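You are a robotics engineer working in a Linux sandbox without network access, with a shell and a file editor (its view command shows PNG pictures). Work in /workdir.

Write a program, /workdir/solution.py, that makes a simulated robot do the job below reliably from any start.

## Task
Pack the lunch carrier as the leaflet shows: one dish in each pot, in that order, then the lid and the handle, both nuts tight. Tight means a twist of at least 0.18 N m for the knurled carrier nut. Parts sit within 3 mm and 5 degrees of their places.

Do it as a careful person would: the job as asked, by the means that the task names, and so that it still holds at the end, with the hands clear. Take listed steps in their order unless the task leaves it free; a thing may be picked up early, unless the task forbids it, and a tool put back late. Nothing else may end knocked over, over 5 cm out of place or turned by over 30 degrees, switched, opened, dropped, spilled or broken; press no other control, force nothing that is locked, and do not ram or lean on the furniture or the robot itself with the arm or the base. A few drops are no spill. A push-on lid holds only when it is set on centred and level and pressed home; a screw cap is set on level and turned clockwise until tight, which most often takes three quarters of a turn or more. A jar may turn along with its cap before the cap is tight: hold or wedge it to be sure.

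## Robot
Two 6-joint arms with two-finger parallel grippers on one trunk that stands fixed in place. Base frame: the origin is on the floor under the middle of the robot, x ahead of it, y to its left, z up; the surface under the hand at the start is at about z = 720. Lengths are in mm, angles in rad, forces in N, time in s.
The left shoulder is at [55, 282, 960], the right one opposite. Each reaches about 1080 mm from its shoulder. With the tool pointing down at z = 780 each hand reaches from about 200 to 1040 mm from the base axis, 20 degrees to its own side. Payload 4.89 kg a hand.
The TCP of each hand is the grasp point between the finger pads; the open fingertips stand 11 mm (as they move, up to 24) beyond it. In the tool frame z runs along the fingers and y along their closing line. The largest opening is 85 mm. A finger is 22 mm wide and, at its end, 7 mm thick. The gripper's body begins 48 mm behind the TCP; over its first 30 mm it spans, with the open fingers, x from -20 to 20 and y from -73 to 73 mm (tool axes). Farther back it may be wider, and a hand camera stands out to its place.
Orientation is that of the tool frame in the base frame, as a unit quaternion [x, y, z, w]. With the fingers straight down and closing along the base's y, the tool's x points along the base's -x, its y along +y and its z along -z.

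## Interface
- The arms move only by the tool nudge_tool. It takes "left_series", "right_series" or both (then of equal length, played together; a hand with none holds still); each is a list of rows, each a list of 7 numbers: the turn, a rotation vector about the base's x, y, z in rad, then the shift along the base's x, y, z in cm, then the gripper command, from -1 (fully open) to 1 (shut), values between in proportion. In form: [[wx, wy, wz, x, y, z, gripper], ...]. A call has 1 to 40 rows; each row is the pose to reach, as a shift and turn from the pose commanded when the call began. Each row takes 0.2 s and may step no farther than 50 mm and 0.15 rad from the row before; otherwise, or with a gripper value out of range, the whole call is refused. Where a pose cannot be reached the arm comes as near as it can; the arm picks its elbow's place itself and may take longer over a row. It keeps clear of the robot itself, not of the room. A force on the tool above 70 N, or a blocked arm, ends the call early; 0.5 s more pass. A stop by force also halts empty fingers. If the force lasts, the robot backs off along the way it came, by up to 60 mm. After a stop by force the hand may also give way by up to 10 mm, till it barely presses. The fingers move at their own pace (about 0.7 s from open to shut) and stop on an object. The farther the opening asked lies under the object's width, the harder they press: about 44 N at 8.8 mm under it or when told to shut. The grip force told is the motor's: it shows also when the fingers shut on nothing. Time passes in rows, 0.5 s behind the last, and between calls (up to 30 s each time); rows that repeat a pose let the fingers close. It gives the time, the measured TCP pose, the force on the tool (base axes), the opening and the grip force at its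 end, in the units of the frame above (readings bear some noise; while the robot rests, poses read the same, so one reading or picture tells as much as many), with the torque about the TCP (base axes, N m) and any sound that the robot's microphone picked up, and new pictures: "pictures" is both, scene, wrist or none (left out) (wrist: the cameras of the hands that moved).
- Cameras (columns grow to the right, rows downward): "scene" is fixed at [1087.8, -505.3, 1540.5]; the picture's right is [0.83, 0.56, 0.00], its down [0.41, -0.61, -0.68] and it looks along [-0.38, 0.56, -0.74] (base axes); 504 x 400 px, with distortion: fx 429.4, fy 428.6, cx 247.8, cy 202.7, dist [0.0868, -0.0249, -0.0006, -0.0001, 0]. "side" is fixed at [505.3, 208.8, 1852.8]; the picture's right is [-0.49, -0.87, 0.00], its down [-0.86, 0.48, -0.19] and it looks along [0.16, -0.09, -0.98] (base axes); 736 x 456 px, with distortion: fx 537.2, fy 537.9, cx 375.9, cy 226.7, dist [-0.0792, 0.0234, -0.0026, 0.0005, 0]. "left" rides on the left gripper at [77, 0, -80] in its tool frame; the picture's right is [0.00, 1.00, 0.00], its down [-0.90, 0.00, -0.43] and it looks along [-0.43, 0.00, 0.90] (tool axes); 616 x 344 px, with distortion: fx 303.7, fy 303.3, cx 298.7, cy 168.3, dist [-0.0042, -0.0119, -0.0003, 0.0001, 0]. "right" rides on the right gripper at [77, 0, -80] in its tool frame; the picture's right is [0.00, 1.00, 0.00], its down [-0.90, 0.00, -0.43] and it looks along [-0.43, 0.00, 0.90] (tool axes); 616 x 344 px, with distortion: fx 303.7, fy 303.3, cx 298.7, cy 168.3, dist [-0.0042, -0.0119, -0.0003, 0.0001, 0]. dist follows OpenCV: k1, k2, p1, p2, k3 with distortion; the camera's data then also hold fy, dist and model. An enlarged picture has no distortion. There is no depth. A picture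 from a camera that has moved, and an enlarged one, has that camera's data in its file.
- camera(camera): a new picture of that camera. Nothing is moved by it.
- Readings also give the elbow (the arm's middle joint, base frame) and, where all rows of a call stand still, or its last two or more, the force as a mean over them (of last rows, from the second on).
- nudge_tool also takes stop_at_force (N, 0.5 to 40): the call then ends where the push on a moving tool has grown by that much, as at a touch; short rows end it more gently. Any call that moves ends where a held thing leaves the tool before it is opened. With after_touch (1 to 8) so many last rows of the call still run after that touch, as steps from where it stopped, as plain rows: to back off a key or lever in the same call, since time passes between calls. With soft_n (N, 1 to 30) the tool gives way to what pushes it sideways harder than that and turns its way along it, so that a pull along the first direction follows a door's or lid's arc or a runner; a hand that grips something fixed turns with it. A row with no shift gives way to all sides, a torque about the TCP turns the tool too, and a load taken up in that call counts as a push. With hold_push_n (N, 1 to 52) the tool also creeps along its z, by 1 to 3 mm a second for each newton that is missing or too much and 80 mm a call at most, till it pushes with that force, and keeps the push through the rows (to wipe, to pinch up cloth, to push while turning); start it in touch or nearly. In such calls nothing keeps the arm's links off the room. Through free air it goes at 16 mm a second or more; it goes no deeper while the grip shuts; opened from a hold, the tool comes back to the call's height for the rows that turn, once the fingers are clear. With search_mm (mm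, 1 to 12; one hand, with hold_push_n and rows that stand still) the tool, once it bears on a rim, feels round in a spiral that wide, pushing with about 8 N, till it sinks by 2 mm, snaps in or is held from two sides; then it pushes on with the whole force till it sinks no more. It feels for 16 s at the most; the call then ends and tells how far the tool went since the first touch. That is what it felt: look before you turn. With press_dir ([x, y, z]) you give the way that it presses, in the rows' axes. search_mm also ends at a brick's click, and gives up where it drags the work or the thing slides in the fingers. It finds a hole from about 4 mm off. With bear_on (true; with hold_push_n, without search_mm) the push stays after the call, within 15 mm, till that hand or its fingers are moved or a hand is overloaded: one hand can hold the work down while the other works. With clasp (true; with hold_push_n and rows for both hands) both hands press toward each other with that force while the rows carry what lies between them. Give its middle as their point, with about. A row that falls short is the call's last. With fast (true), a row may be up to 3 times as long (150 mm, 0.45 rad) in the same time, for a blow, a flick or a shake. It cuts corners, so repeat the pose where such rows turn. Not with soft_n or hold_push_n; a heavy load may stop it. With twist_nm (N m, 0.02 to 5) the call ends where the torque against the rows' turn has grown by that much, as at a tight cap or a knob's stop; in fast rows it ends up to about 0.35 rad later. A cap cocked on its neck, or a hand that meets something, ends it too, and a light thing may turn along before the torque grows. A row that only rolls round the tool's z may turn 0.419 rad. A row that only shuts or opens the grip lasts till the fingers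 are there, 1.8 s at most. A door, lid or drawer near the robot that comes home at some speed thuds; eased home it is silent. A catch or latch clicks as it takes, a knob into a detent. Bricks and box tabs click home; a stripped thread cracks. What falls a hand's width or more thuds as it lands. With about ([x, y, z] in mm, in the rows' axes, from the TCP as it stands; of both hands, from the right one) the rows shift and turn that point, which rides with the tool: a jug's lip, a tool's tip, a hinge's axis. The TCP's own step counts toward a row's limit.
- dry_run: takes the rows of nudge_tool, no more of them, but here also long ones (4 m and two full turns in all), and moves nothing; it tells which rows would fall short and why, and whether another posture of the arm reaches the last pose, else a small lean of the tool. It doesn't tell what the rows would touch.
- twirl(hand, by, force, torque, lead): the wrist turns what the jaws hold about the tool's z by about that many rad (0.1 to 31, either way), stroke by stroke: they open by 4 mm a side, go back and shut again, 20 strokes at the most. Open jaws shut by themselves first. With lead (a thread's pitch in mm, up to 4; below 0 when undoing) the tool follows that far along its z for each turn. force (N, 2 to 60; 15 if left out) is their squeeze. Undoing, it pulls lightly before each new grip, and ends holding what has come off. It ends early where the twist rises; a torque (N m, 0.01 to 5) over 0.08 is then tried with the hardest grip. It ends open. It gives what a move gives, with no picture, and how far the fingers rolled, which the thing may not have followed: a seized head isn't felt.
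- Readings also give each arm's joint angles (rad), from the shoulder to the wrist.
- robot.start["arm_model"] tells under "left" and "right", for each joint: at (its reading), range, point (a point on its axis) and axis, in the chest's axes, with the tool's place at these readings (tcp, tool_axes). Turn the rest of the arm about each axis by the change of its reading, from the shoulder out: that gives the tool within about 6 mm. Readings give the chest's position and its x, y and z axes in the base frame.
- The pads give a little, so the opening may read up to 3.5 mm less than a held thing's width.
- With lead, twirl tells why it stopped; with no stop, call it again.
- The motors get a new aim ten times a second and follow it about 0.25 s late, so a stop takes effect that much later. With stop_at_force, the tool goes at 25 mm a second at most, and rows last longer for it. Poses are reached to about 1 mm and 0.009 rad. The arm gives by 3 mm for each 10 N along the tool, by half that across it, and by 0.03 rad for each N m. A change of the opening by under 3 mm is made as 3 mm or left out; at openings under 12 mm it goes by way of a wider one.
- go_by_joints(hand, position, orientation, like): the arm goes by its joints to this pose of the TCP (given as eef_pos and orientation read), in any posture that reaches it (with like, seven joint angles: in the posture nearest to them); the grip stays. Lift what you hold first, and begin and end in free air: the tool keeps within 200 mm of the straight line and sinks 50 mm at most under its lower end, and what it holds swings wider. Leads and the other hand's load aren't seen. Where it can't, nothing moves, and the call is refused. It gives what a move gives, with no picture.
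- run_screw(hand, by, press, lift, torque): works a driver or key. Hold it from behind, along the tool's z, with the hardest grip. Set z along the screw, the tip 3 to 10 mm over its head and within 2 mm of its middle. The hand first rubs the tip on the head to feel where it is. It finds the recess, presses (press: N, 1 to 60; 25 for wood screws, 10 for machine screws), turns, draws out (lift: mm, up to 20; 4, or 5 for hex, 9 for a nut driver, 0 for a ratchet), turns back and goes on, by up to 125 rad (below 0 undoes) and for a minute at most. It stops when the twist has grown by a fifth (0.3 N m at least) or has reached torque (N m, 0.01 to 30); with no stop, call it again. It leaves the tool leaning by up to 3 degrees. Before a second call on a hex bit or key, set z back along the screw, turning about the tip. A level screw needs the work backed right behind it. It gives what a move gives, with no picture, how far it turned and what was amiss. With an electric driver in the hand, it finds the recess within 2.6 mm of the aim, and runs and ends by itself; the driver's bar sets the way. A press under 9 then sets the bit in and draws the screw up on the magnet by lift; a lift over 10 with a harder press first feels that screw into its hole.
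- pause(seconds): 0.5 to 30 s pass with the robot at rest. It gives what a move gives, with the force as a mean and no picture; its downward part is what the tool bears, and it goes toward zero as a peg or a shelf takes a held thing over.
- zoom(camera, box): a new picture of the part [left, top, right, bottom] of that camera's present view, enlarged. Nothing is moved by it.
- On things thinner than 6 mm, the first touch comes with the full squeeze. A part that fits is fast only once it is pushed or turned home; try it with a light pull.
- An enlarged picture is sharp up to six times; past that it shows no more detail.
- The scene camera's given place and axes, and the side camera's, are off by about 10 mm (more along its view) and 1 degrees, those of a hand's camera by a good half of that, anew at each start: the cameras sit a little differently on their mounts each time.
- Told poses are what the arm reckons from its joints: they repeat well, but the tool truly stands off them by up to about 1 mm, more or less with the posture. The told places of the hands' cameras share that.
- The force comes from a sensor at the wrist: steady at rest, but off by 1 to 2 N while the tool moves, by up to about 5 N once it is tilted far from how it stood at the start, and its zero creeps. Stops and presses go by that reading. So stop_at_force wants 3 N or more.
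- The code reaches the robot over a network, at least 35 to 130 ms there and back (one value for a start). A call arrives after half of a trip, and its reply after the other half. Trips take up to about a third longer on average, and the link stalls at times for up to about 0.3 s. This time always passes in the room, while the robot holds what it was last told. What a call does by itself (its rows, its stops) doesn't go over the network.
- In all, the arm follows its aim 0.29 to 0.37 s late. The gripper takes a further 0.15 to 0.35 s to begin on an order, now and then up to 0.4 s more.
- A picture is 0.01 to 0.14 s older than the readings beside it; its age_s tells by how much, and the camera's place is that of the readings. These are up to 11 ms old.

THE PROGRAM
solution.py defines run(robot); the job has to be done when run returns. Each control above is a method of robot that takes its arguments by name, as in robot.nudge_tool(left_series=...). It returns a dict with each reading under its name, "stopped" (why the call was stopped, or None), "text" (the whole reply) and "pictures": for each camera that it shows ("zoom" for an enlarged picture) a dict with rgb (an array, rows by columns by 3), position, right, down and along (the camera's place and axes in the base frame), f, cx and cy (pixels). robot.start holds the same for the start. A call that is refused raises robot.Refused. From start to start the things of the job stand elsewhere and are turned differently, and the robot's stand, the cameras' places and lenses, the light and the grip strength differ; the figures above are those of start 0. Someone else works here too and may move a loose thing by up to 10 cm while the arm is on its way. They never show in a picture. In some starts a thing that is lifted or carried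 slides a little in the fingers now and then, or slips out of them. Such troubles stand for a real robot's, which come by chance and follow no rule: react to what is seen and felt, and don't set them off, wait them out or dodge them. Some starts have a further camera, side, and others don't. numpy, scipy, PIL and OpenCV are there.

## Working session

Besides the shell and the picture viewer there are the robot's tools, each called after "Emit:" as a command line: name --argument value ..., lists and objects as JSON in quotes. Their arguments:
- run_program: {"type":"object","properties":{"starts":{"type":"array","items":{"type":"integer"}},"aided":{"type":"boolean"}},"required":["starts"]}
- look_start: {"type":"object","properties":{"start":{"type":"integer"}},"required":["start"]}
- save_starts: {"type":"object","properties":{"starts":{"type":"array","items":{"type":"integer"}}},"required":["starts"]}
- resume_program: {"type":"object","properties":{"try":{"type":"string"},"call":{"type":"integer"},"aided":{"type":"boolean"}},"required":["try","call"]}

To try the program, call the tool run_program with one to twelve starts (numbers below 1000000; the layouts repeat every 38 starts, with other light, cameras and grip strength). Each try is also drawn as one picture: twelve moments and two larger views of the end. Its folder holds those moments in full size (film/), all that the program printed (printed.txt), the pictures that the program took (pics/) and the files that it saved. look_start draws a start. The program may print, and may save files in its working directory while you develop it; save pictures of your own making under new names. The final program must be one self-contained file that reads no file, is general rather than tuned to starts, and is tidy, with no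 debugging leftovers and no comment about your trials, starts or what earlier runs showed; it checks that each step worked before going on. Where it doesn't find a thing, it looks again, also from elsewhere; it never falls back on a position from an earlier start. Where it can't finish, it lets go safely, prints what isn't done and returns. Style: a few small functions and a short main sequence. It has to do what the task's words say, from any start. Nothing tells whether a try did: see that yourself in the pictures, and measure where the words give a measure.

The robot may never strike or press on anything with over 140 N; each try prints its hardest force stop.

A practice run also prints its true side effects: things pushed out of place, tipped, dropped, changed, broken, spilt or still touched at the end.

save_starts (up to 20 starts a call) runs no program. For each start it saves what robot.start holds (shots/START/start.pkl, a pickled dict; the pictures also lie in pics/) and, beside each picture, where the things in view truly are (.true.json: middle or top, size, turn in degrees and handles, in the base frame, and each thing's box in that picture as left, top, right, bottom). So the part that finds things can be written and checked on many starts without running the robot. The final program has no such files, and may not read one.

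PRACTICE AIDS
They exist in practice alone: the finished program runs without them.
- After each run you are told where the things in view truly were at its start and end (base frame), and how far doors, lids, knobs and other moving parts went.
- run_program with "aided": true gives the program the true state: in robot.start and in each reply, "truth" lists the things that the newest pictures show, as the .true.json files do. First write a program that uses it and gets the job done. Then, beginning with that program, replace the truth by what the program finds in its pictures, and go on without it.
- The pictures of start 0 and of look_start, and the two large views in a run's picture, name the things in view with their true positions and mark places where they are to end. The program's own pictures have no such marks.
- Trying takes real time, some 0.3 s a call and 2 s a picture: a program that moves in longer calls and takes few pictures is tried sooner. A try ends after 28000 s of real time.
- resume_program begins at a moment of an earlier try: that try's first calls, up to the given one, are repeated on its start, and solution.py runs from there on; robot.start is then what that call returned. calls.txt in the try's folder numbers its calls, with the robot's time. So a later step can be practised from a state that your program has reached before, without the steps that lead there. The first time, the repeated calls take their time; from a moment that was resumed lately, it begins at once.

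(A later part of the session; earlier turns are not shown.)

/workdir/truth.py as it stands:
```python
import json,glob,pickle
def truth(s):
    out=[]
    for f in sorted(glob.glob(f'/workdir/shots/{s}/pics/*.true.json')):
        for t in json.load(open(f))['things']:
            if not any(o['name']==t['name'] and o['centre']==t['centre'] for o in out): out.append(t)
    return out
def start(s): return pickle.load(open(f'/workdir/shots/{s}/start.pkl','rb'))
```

View /tmp/side0.png

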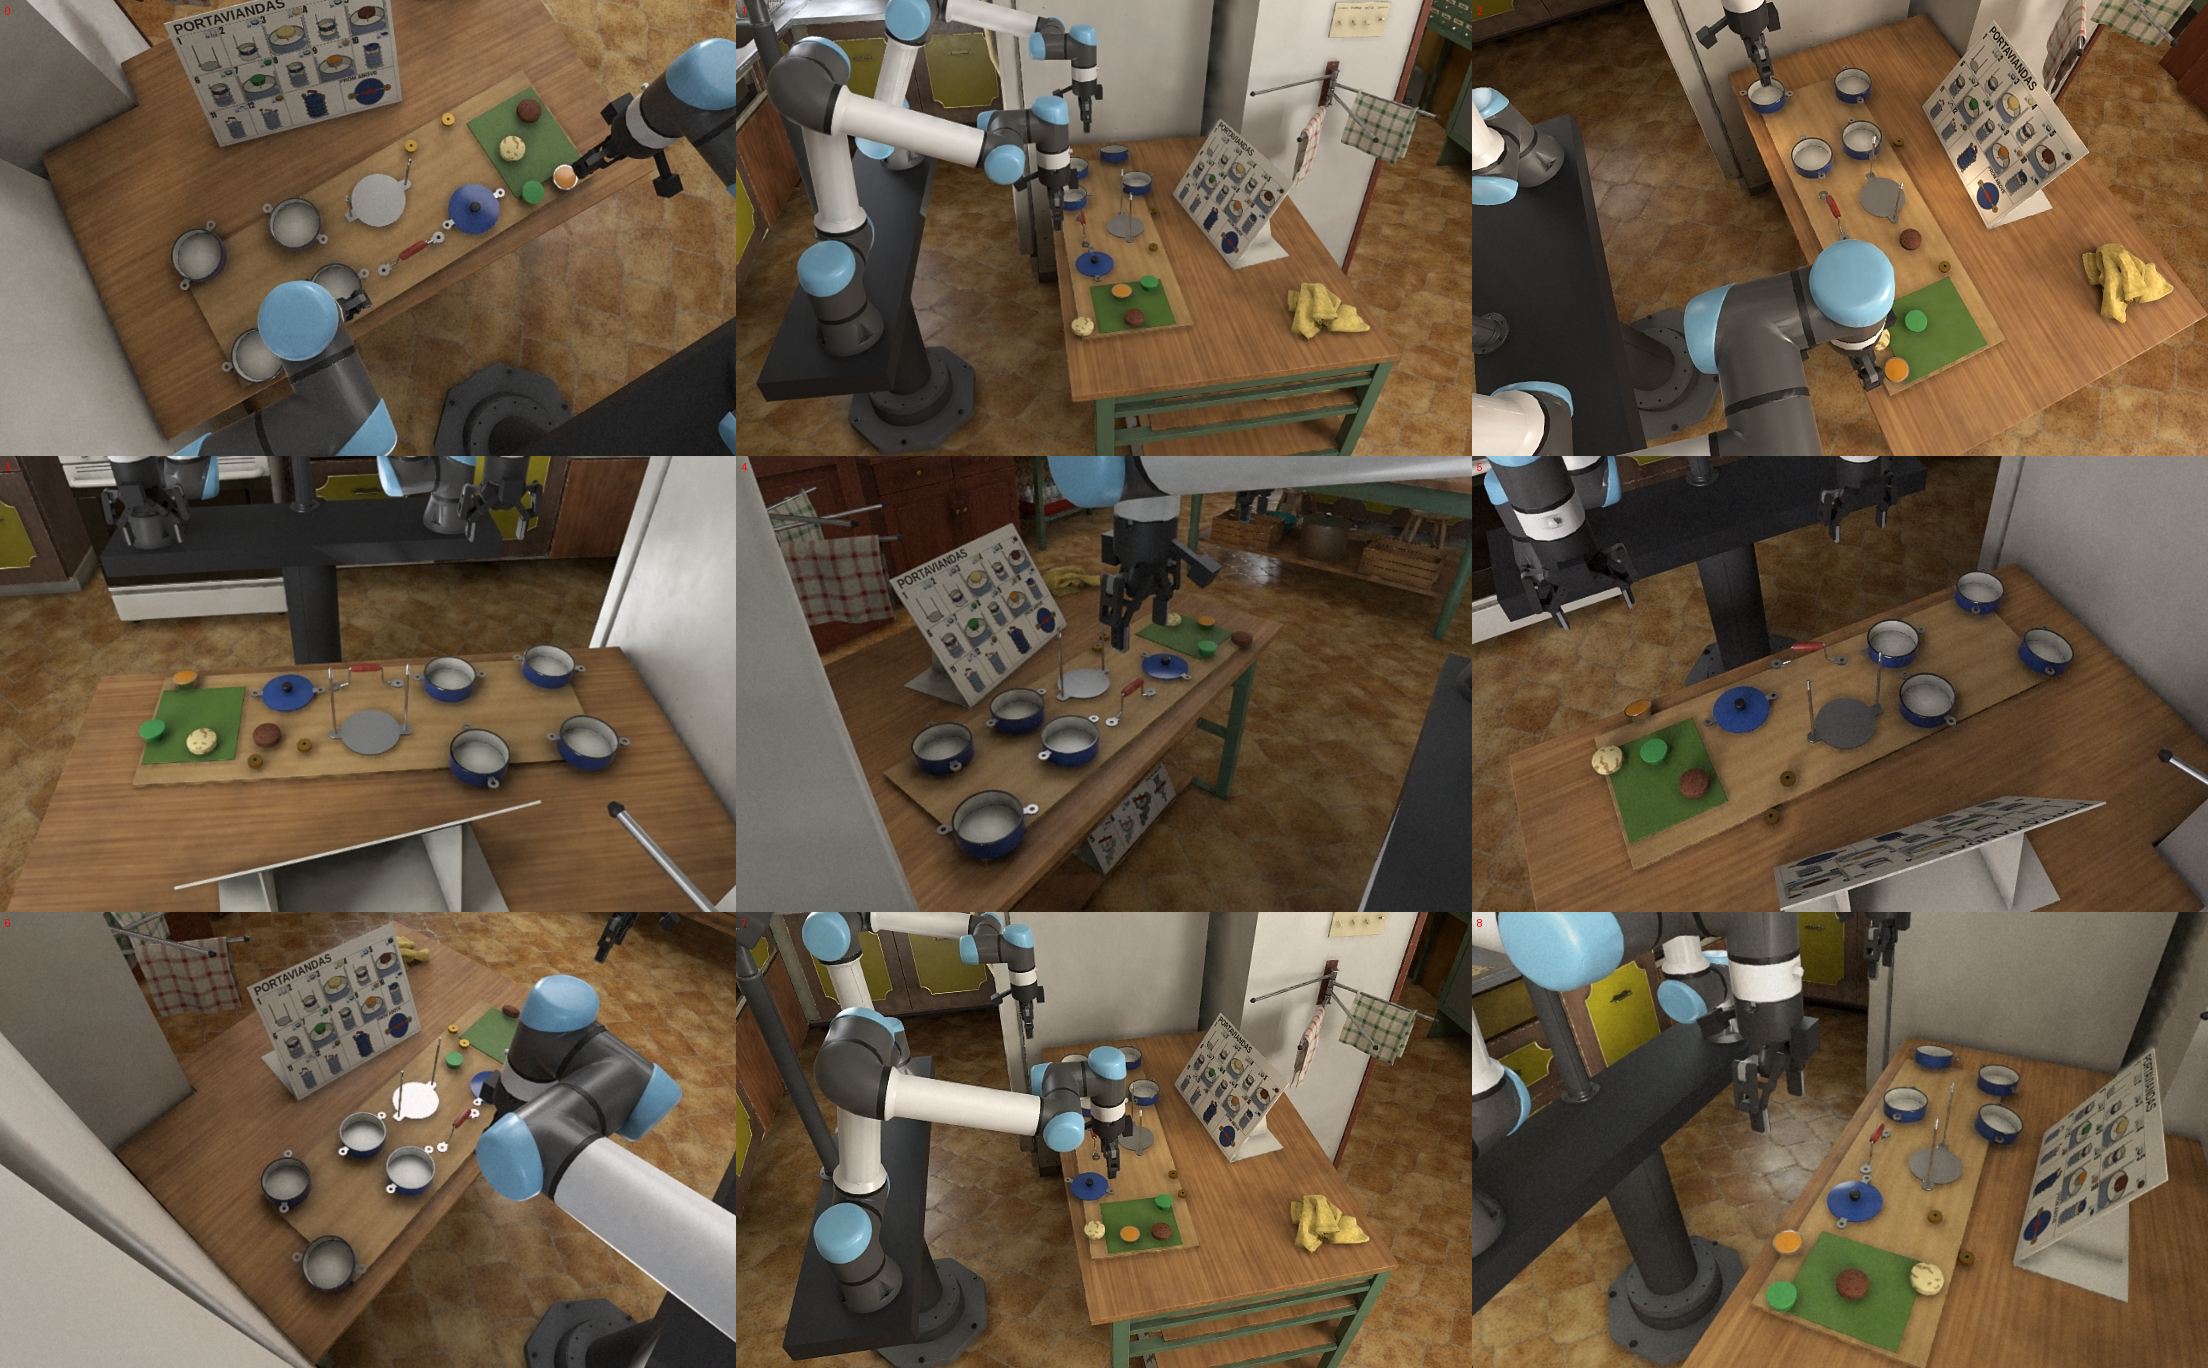

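```bash
cd /workdir; python3 -c "
from truth import *
import numpy as np
short={'lunch carrier frame':'F','carrier pot':'P','thick corn cake':'C','pork patty':'K','green sauce tub':'G','little caramel flan':'N','carrier lid':'L','carrier handle':'H','knurled carrier nut':'n','green serving mat':'M','lunch board':'B'}
for s in range(38):
    T=truth(s)
    print(s,' '.join('%s(%d,%d,%d;%d%s)'%(short.get(t['name'],t['name']),*t['centre'],t['yaw'],(' T%d'%t['tilt'] if t['tilt'] else '')) for t in sorted(T,key=lambda t:short.get(t['name'],'z'))))
"

```

```text
0 B(699,68,725;-88) C(707,-240,744;49) F(749,70,816;-88) G(603,-225,744;177 T9) H(614,65,760;-88) K(765,-319,745;-88) L(634,-99,744;-88) M(713,-276,732;-88) N(597,-304,742;-23 T6) P(783,250,749;-148) P(620,240,749;-88) P(822,459,749;-49) P(579,438,749;82) n(819,-49,738;-160) n(833,-151,738;-48)
1 B(740,-2,725;-89) C(612,-414,740;150) F(790,-1,816;-89) G(807,-286,745;99) H(655,-4,760;-89) K(745,-406,745;-107) L(672,-168,744;-89) M(748,-347,732;-89) N(728,-312,744;-79) P(865,224,749;30) P(634,165,749;0) P(822,445,748;146 T12) P(660,351,749;-89) n(893,76,730;-137 T16) n(853,-123,738;88)
2 B(805,-7,725;-90) C(686,-326,742;7 T6) F(855,-7,816;-90) G(779,-330,745;-179) H(720,-7,760;-90) K(864,-145,741;68) L(733,-172,744;-90) M(805,-352,732;-90) N(694,-406,743;66 T7) P(877,168,749;-90) P(733,168,749;-90) P(937,359,749;84) P(694,426,749;-26) n(975,133,728;-111) n(904,-241,738;-139)
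3 B(746,132,725;-91) C(802,-191,744;-90) F(796,131,816;-91) G(772,-290,745;97) H(661,133,760;-91) K(794,-68,741;-4) L(672,-32,744;-91) M(742,-213,732;-91) N(624,-252,742;-113 T6) P(891,323,749;8) P(677,308,749;-91) P(876,535,749;-101) P(656,530,749;-111) n(857,-86,738;-118) n(827,5,738;-32)
4 C(812,-395,744;53) F(812,-23,816;-92) G(655,-308,745;125) H(677,-19,760;-92) K(613,-421,741;-176) L(704,-193,744;170) M(750,-366,732;-92) N(723,-428,744;-19) P(840,151,749;-92) P(696,156,749;-92) P(865,315,749;161) P(666,381,749;55) n(878,-158,738;-35) n(898,-212,738;98)
5 B(705,-7,725;-90) C(633,-432,744;71) F(755,-7,816;-90) G(660,-350,745;79) H(584,-3,760;-113) K(752,-305,745;103) L(633,-172,744;-90) M(705,-352,732;-90) N(548,-352,736;-103 T19) P(791,151,749;8) P(633,168,749;-90) P(800,440,748;-38 T11) P(589,422,749;-43) n(818,-155,738;-141) n(867,-209,728;-12)
6 B(805,-7,725;-90) C(685,-342,742;-64 T5) F(855,-7,816;-90) G(858,-175,741;-128) H(720,-7,760;-90) K(849,-455,739;-83 T25) L(733,-172,744;-90) M(805,-352,732;-90) N(745,-433,744;-162) P(877,168,749;-90) P(733,168,749;-90) P(920,373,749;-46) P(720,441,748;30 T11) n(874,-246,738;55) n(931,-273,738;-29)
7 C(619,-303,741;161 T3) F(810,45,816;-92) G(824,-248,745;-172) H(675,51,760;-92) K(793,-345,745;-92) L(632,-136,744;149) M(745,-298,732;-92) N(707,-344,744;6) P(883,250,749;51) P(695,225,749;-92) P(869,466,749;-117) P(674,454,749;26) n(888,-221,738;-158) n(881,-142,738;-81)
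8 B(705,143,725;-90) C(812,-152,743;-124 T8) F(755,143,816;-90) G(608,-277,745;43) H(620,143,760;-90) K(702,-209,745;-22) L(633,-22,744;-90) M(705,-202,732;-90) N(566,-174,740;168) P(859,326,748;-82 T11) P(633,318,749;-90) P(830,526,749;-44) P(638,591,748;0 T11) n(791,-10,738;-133) n(866,-77,728;-67)
9 B(709,22,725;-88) C(698,-376,744;-8) F(759,23,816;-88) G(729,-287,745;35) H(624,20,760;-88) K(760,-112,741;-9) L(641,-145,744;-88) M(718,-323,732;-88) N(585,-320,740;-102) P(776,199,749;-88) P(632,195,749;-88) P(838,443,749;53) P(627,375,749;-88) n(822,-90,738;30) n(787,-195,738;-79)
10 B(705,-7,725;-90) C(757,-195,740;-47) F(755,-7,816;-90) G(677,-345,745;160) H(620,-7,760;-90) K(594,-317,744;29 T7) L(633,-172,744;-90) M(705,-352,732;-90) N(571,-418,740;21) P(790,169,749;98) P(633,168,749;-90) P(786,443,747;177 T11) P(618,413,749;103) n(836,-261,738;-17) n(787,-126,738;-98)
11 B(760,29,725;-89) C(837,-247,744;-89) F(810,30,816;-89) G(665,-259,745;167) H(675,29,760;-89) K(783,-376,745;104) L(705,-136,744;0) M(763,-316,732;-89) N(640,-374,740;-31) P(831,205,749;-89) P(674,260,749;-8) P(897,442,749;-59) P(691,445,749;-42) n(828,-90,738;-15) n(878,-129,738;-116)
12 B(744,-33,725;-90) C(797,-367,744;3) F(794,-33,816;-90) G(589,-38,738;-98 T24) H(659,-33,760;-90) K(715,-436,745;82) L(714,-236,744;-164) M(745,-378,732;-90) N(615,-368,740;-142) P(816,143,749;-90) P(672,142,749;-90) P(854,386,749;47) P(662,417,747;78 T11) n(927,-169,728;165) n(883,-272,738;-30)
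13 B(740,-76,725;-90) C(782,-449,744;-163) F(790,-76,816;-90) G(796,-217,741;20) H(649,-41,760;-77) K(605,-382,741;-175) L(669,-241,744;-90) M(741,-421,732;-90) N(771,-340,744;-77) P(870,212,749;175) P(640,152,749;-124) P(838,374,747;179 T11) P(619,354,749;44) n(923,10,728;-36) n(871,-301,738;142)
14 B(792,-2,725;-89) C(831,-175,740;92) F(842,-2,816;-89) G(660,-426,741;-151) H(683,6,756;158 T5) K(784,-310,745;129) L(722,-168,744;-89) M(797,-347,732;-89) N(680,-314,742;29 T6) P(945,171,747;-178 T11) P(777,225,749;-99) P(914,416,749;-82) P(734,419,749;-87) n(924,-271,738;-33) n(930,-204,738;-166)
15 B(800,34,725;-92) C(838,-267,744;-92) F(850,32,816;-92) G(661,-281,741;102) H(715,38,760;-92) K(799,-371,745;56) L(721,-128,744;-92) M(786,-310,732;-92) N(707,-380,744;104) P(878,206,749;-92) P(735,212,749;-92) P(910,390,749;70) P(684,405,749;77) n(947,-144,732;-81 T55) n(878,-109,738;-142)
16 B(756,149,725;-88) C(785,-299,738;-144 T22) F(806,151,816;-88) G(665,-305,738;-15 T24) H(671,146,760;-88) K(698,-156,745;170) L(686,-51,744;-1) M(768,-196,732;-88) N(613,-220,737;-152 T20) P(822,326,749;-88) P(678,321,749;-88) P(846,575,749;103) P(679,485,749;-164) n(880,-87,738;-64) n(877,39,738;117)
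17 B(817,18,725;-94) C(646,-270,738;152 T21) F(839,30,816;-2) G(784,-268,745;-178) H(732,24,760;-94) K(818,-390,745;-62) L(735,-142,744;-94) M(796,-326,732;-94) N(681,-358,742;87 T7) P(900,189,749;-94) P(725,232,749;172) P(936,426,749;83) P(727,393,749;-168) n(992,194,728;9) n(949,-173,738;119)
18 B(705,43,725;-90) C(749,-243,744;142) F(755,43,816;-90) G(599,-244,744;-171 T10) H(620,43,760;-90) K(755,-347,745;-90) L(633,-122,744;-90) M(705,-302,732;-90) N(628,-365,744;-104) P(777,218,749;-90) P(627,270,749;79) P(841,415,749;116) P(603,495,747;-124 T10) n(859,-130,732;-13 T61) n(781,-85,738;81)
19 B(853,-17,725;-89) C(734,-320,741;-69 T4) F(903,-16,816;-89) G(869,-325,745;-172) H(768,-19,760;-89) K(731,-438,741;35) L(784,-184,744;-89) M(860,-362,732;-89) N(875,-444,744;-46) P(921,159,749;-89) P(777,156,749;-89) P(967,384,749;47) P(765,373,749;-92) n(935,-140,738;81) n(931,-189,738;54)
20 B(708,48,725;-91) C(751,-253,744;-91) F(758,47,816;-91) G(599,-241,745;-22 T12) H(623,50,760;-91) K(749,-343,745;-91) L(632,-116,744;-91) M(700,-297,732;-91) N(632,-382,744;137) P(784,221,749;-91) P(640,224,749;-91) P(800,424,749;53) P(617,479,749;4) n(823,-216,738;119) n(841,-149,738;159)
21 B(748,-55,725;-91) C(795,-355,744;-91) F(798,-55,816;-91) G(609,-392,741;-15) H(663,-54,760;-91) K(763,-473,745;156) L(697,-243,744;-168) M(745,-400,732;-91) N(643,-498,739;172 T30) P(822,120,749;-91) P(678,121,749;-91) P(855,369,749;8) P(653,342,749;-62) n(873,-318,738;-62) n(925,20,728;-145)
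22 B(741,63,725;-90) C(810,-223,744;75) F(791,63,816;-90) G(630,-194,743;-178 T7) H(656,62,760;-90) K(752,-326,745;-89) L(640,-94,744;177) M(744,-282,732;-90) N(652,-347,744;112) P(833,254,749;54) P(668,237,749;-90) P(866,474,749;-128) P(647,481,749;-176) n(887,-171,738;-56) n(897,-120,730;-166 T16)
23 B(751,-50,725;-91) C(814,-327,744;4) F(801,-51,816;-91) G(637,-354,744;5 T9) H(637,-60,760;-54) K(797,-425,745;-145) L(652,-218,744;2) M(744,-395,732;-91) N(660,-478,744;-32) P(827,124,749;-91) P(683,127,749;-91) P(831,304,749;-91) P(655,278,749;177) n(873,-218,738;-59) n(825,-202,738;133)
24 C(677,-349,740;63) F(827,24,816;-98) G(916,-301,744;-108 T8) H(720,-7,760;-90) K(855,-397,745;-90) L(733,-172,744;-90) M(805,-352,732;-90) N(802,-298,744;96) P(937,187,749;-174) P(670,225,749;98) P(905,377,749;-89) P(685,412,749;-75) n(960,-231,729;-98 T14) n(927,-151,738;-171)
25 B(806,61,725;-90) C(838,-208,744;-77) F(856,61,816;-90) G(651,-314,737;-21 T21) H(721,61,760;-90) K(841,-325,745;-103) L(735,-104,744;-90) M(808,-284,732;-90) N(844,-111,740;19) P(897,220,749;3) P(709,217,749;177) P(945,422,749;164) P(695,441,749;-110) n(912,-151,738;68) n(915,-55,738;155)
26 B(712,25,725;-89) C(589,-338,740;-68) F(762,26,816;-89) G(678,-284,745;122) H(627,23,760;-89) K(758,-385,745;-41) L(643,-142,744;-89) M(718,-320,732;-89) N(669,-366,744;-89) P(828,220,749;-117) P(623,218,749;79) P(859,434,748;-108 T11) P(621,413,749;-53) n(782,-168,738;-57) n(825,-237,738;36)
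27 B(803,46,725;-92) C(690,-368,744;117 T10) F(853,44,816;-92) G(659,-285,741;72) H(700,53,758;22 T3) K(924,-237,741;-158) L(696,-127,744;-180) M(794,-299,732;-92) N(861,-332,744;-102) P(880,219,749;-92) P(736,223,749;-92) P(917,439,749;-84) P(720,483,749;127) n(880,-87,738;-63) n(911,-142,738;-85)
28 B(796,-5,725;-90) C(895,-297,744;98) F(846,-5,816;-90) G(834,-137,741;7) H(711,-6,760;-90) K(842,-415,745;142) L(726,-171,744;-90) M(799,-350,732;-90) N(749,-450,739;119 T29) P(888,201,749;2) P(723,169,749;-90) P(871,442,748;-175 T11) P(722,349,749;-90) n(973,-202,728;-109) n(962,-256,728;34)
29 B(705,-7,725;-90) C(820,-280,742;122 T6) F(755,-7,816;-90) G(671,-319,745;139) H(620,-7,760;-90) K(551,-375,738;-92 T21) L(633,-172,744;-90) M(705,-352,732;-90) N(759,-431,744;-15) P(777,168,749;-90) P(633,168,749;-90) P(811,392,749;-80) P(570,377,749;-104) n(830,-191,738;78) n(869,43,728;-118)
30 B(810,-6,725;-93) C(839,-289,744;-134) F(860,-9,816;-93) G(750,-290,745;7) H(725,-2,760;-93) K(822,-458,738;20 T22) L(730,-168,744;-93) M(793,-351,732;-93) N(708,-379,744;56) P(915,163,749;-13) P(746,172,749;-93) P(925,416,749;90) P(755,352,749;-93) n(912,-204,738;25) n(914,-147,738;100)
31 B(703,43,725;-92) C(701,-257,744;71) F(753,41,816;-92) G(626,-418,741;-171 T72) H(618,46,760;-92) K(721,-345,745;-146) L(625,-119,744;-92) M(691,-302,732;-92) N(557,-305,740;-88) P(781,216,749;-92) P(580,302,749;-103) P(850,438,749;-27) P(628,477,749;-180) n(812,-156,738;84) n(788,-103,738;-156)
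32 B(757,-1,725;-89) C(808,-220,740;156) F(807,0,816;-89) G(655,-300,744;-2 T9) H(689,30,760;115) K(799,-311,745;133) L(664,-183,744;178) M(766,-346,732;-89) N(745,-396,744;-78) P(825,175,749;-89) P(634,268,749;151) P(889,355,749;160) P(634,443,748;-7 T11) n(839,-114,738;-1) n(924,-191,730;150 T41)
33 B(755,93,725;-90) C(905,-184,739;129 T23) F(805,93,816;-90) G(598,-202,737;40 T22) H(670,93,760;-90) K(807,-204,745;-73) L(683,-72,744;-90) M(755,-252,732;-90) N(668,-289,744;10) P(858,295,749;37) P(683,268,749;-90) P(856,498,749;-179) P(645,458,749;-58) n(862,-66,738;47) n(918,-92,728;-179)
34 B(763,101,725;-88) C(823,-198,744;-88) F(813,102,816;-88) G(616,-207,737;96 T21) H(678,98,760;-88) K(647,-354,738;169 T20) L(697,-67,744;-88) M(774,-244,732;-88) N(718,-210,744;67) P(829,278,749;-88) P(654,294,749;-140) P(880,511,749;-14) P(670,505,749;-94) n(882,-93,738;22) n(841,-10,738;103)
35 B(790,44,725;-89) C(884,-236,744;168) F(840,45,816;-89) G(657,-270,741;-113) H(685,29,760;44) K(848,-372,745;-143) L(718,-133,744;-95) M(794,-301,732;-89) N(762,-407,737;-24 T23) P(913,266,749;-114) P(715,218,749;-89) P(901,463,749;142) P(662,474,749;118) n(951,-141,733;-87 T90) n(872,-119,738;10)
36 B(750,116,725;-89) C(730,-335,738;-171 T21) F(800,118,816;-89) G(796,-155,745;-15) H(665,114,760;-89) K(730,-249,745;-92) L(682,-50,744;-89) M(759,-229,732;-89) N(641,-270,742;-95 T6) P(818,293,749;-89) P(674,289,749;-89) P(826,537,749;51) P(618,497,749;109) n(841,-30,738;-110) n(865,-94,738;-147)
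37 B(750,23,725;-91) C(796,-278,744;-91) F(800,22,816;-91) G(636,-288,744;-171 T9) H(665,24,760;-91) K(610,-370,741;88) L(676,-141,744;-91) M(745,-322,732;-91) N(704,-396,744;-8) P(825,197,749;-91) P(681,199,749;-91) P(872,443,749;151) P(676,457,749;110) n(867,-113,738;58) n(869,-167,738;159)
```

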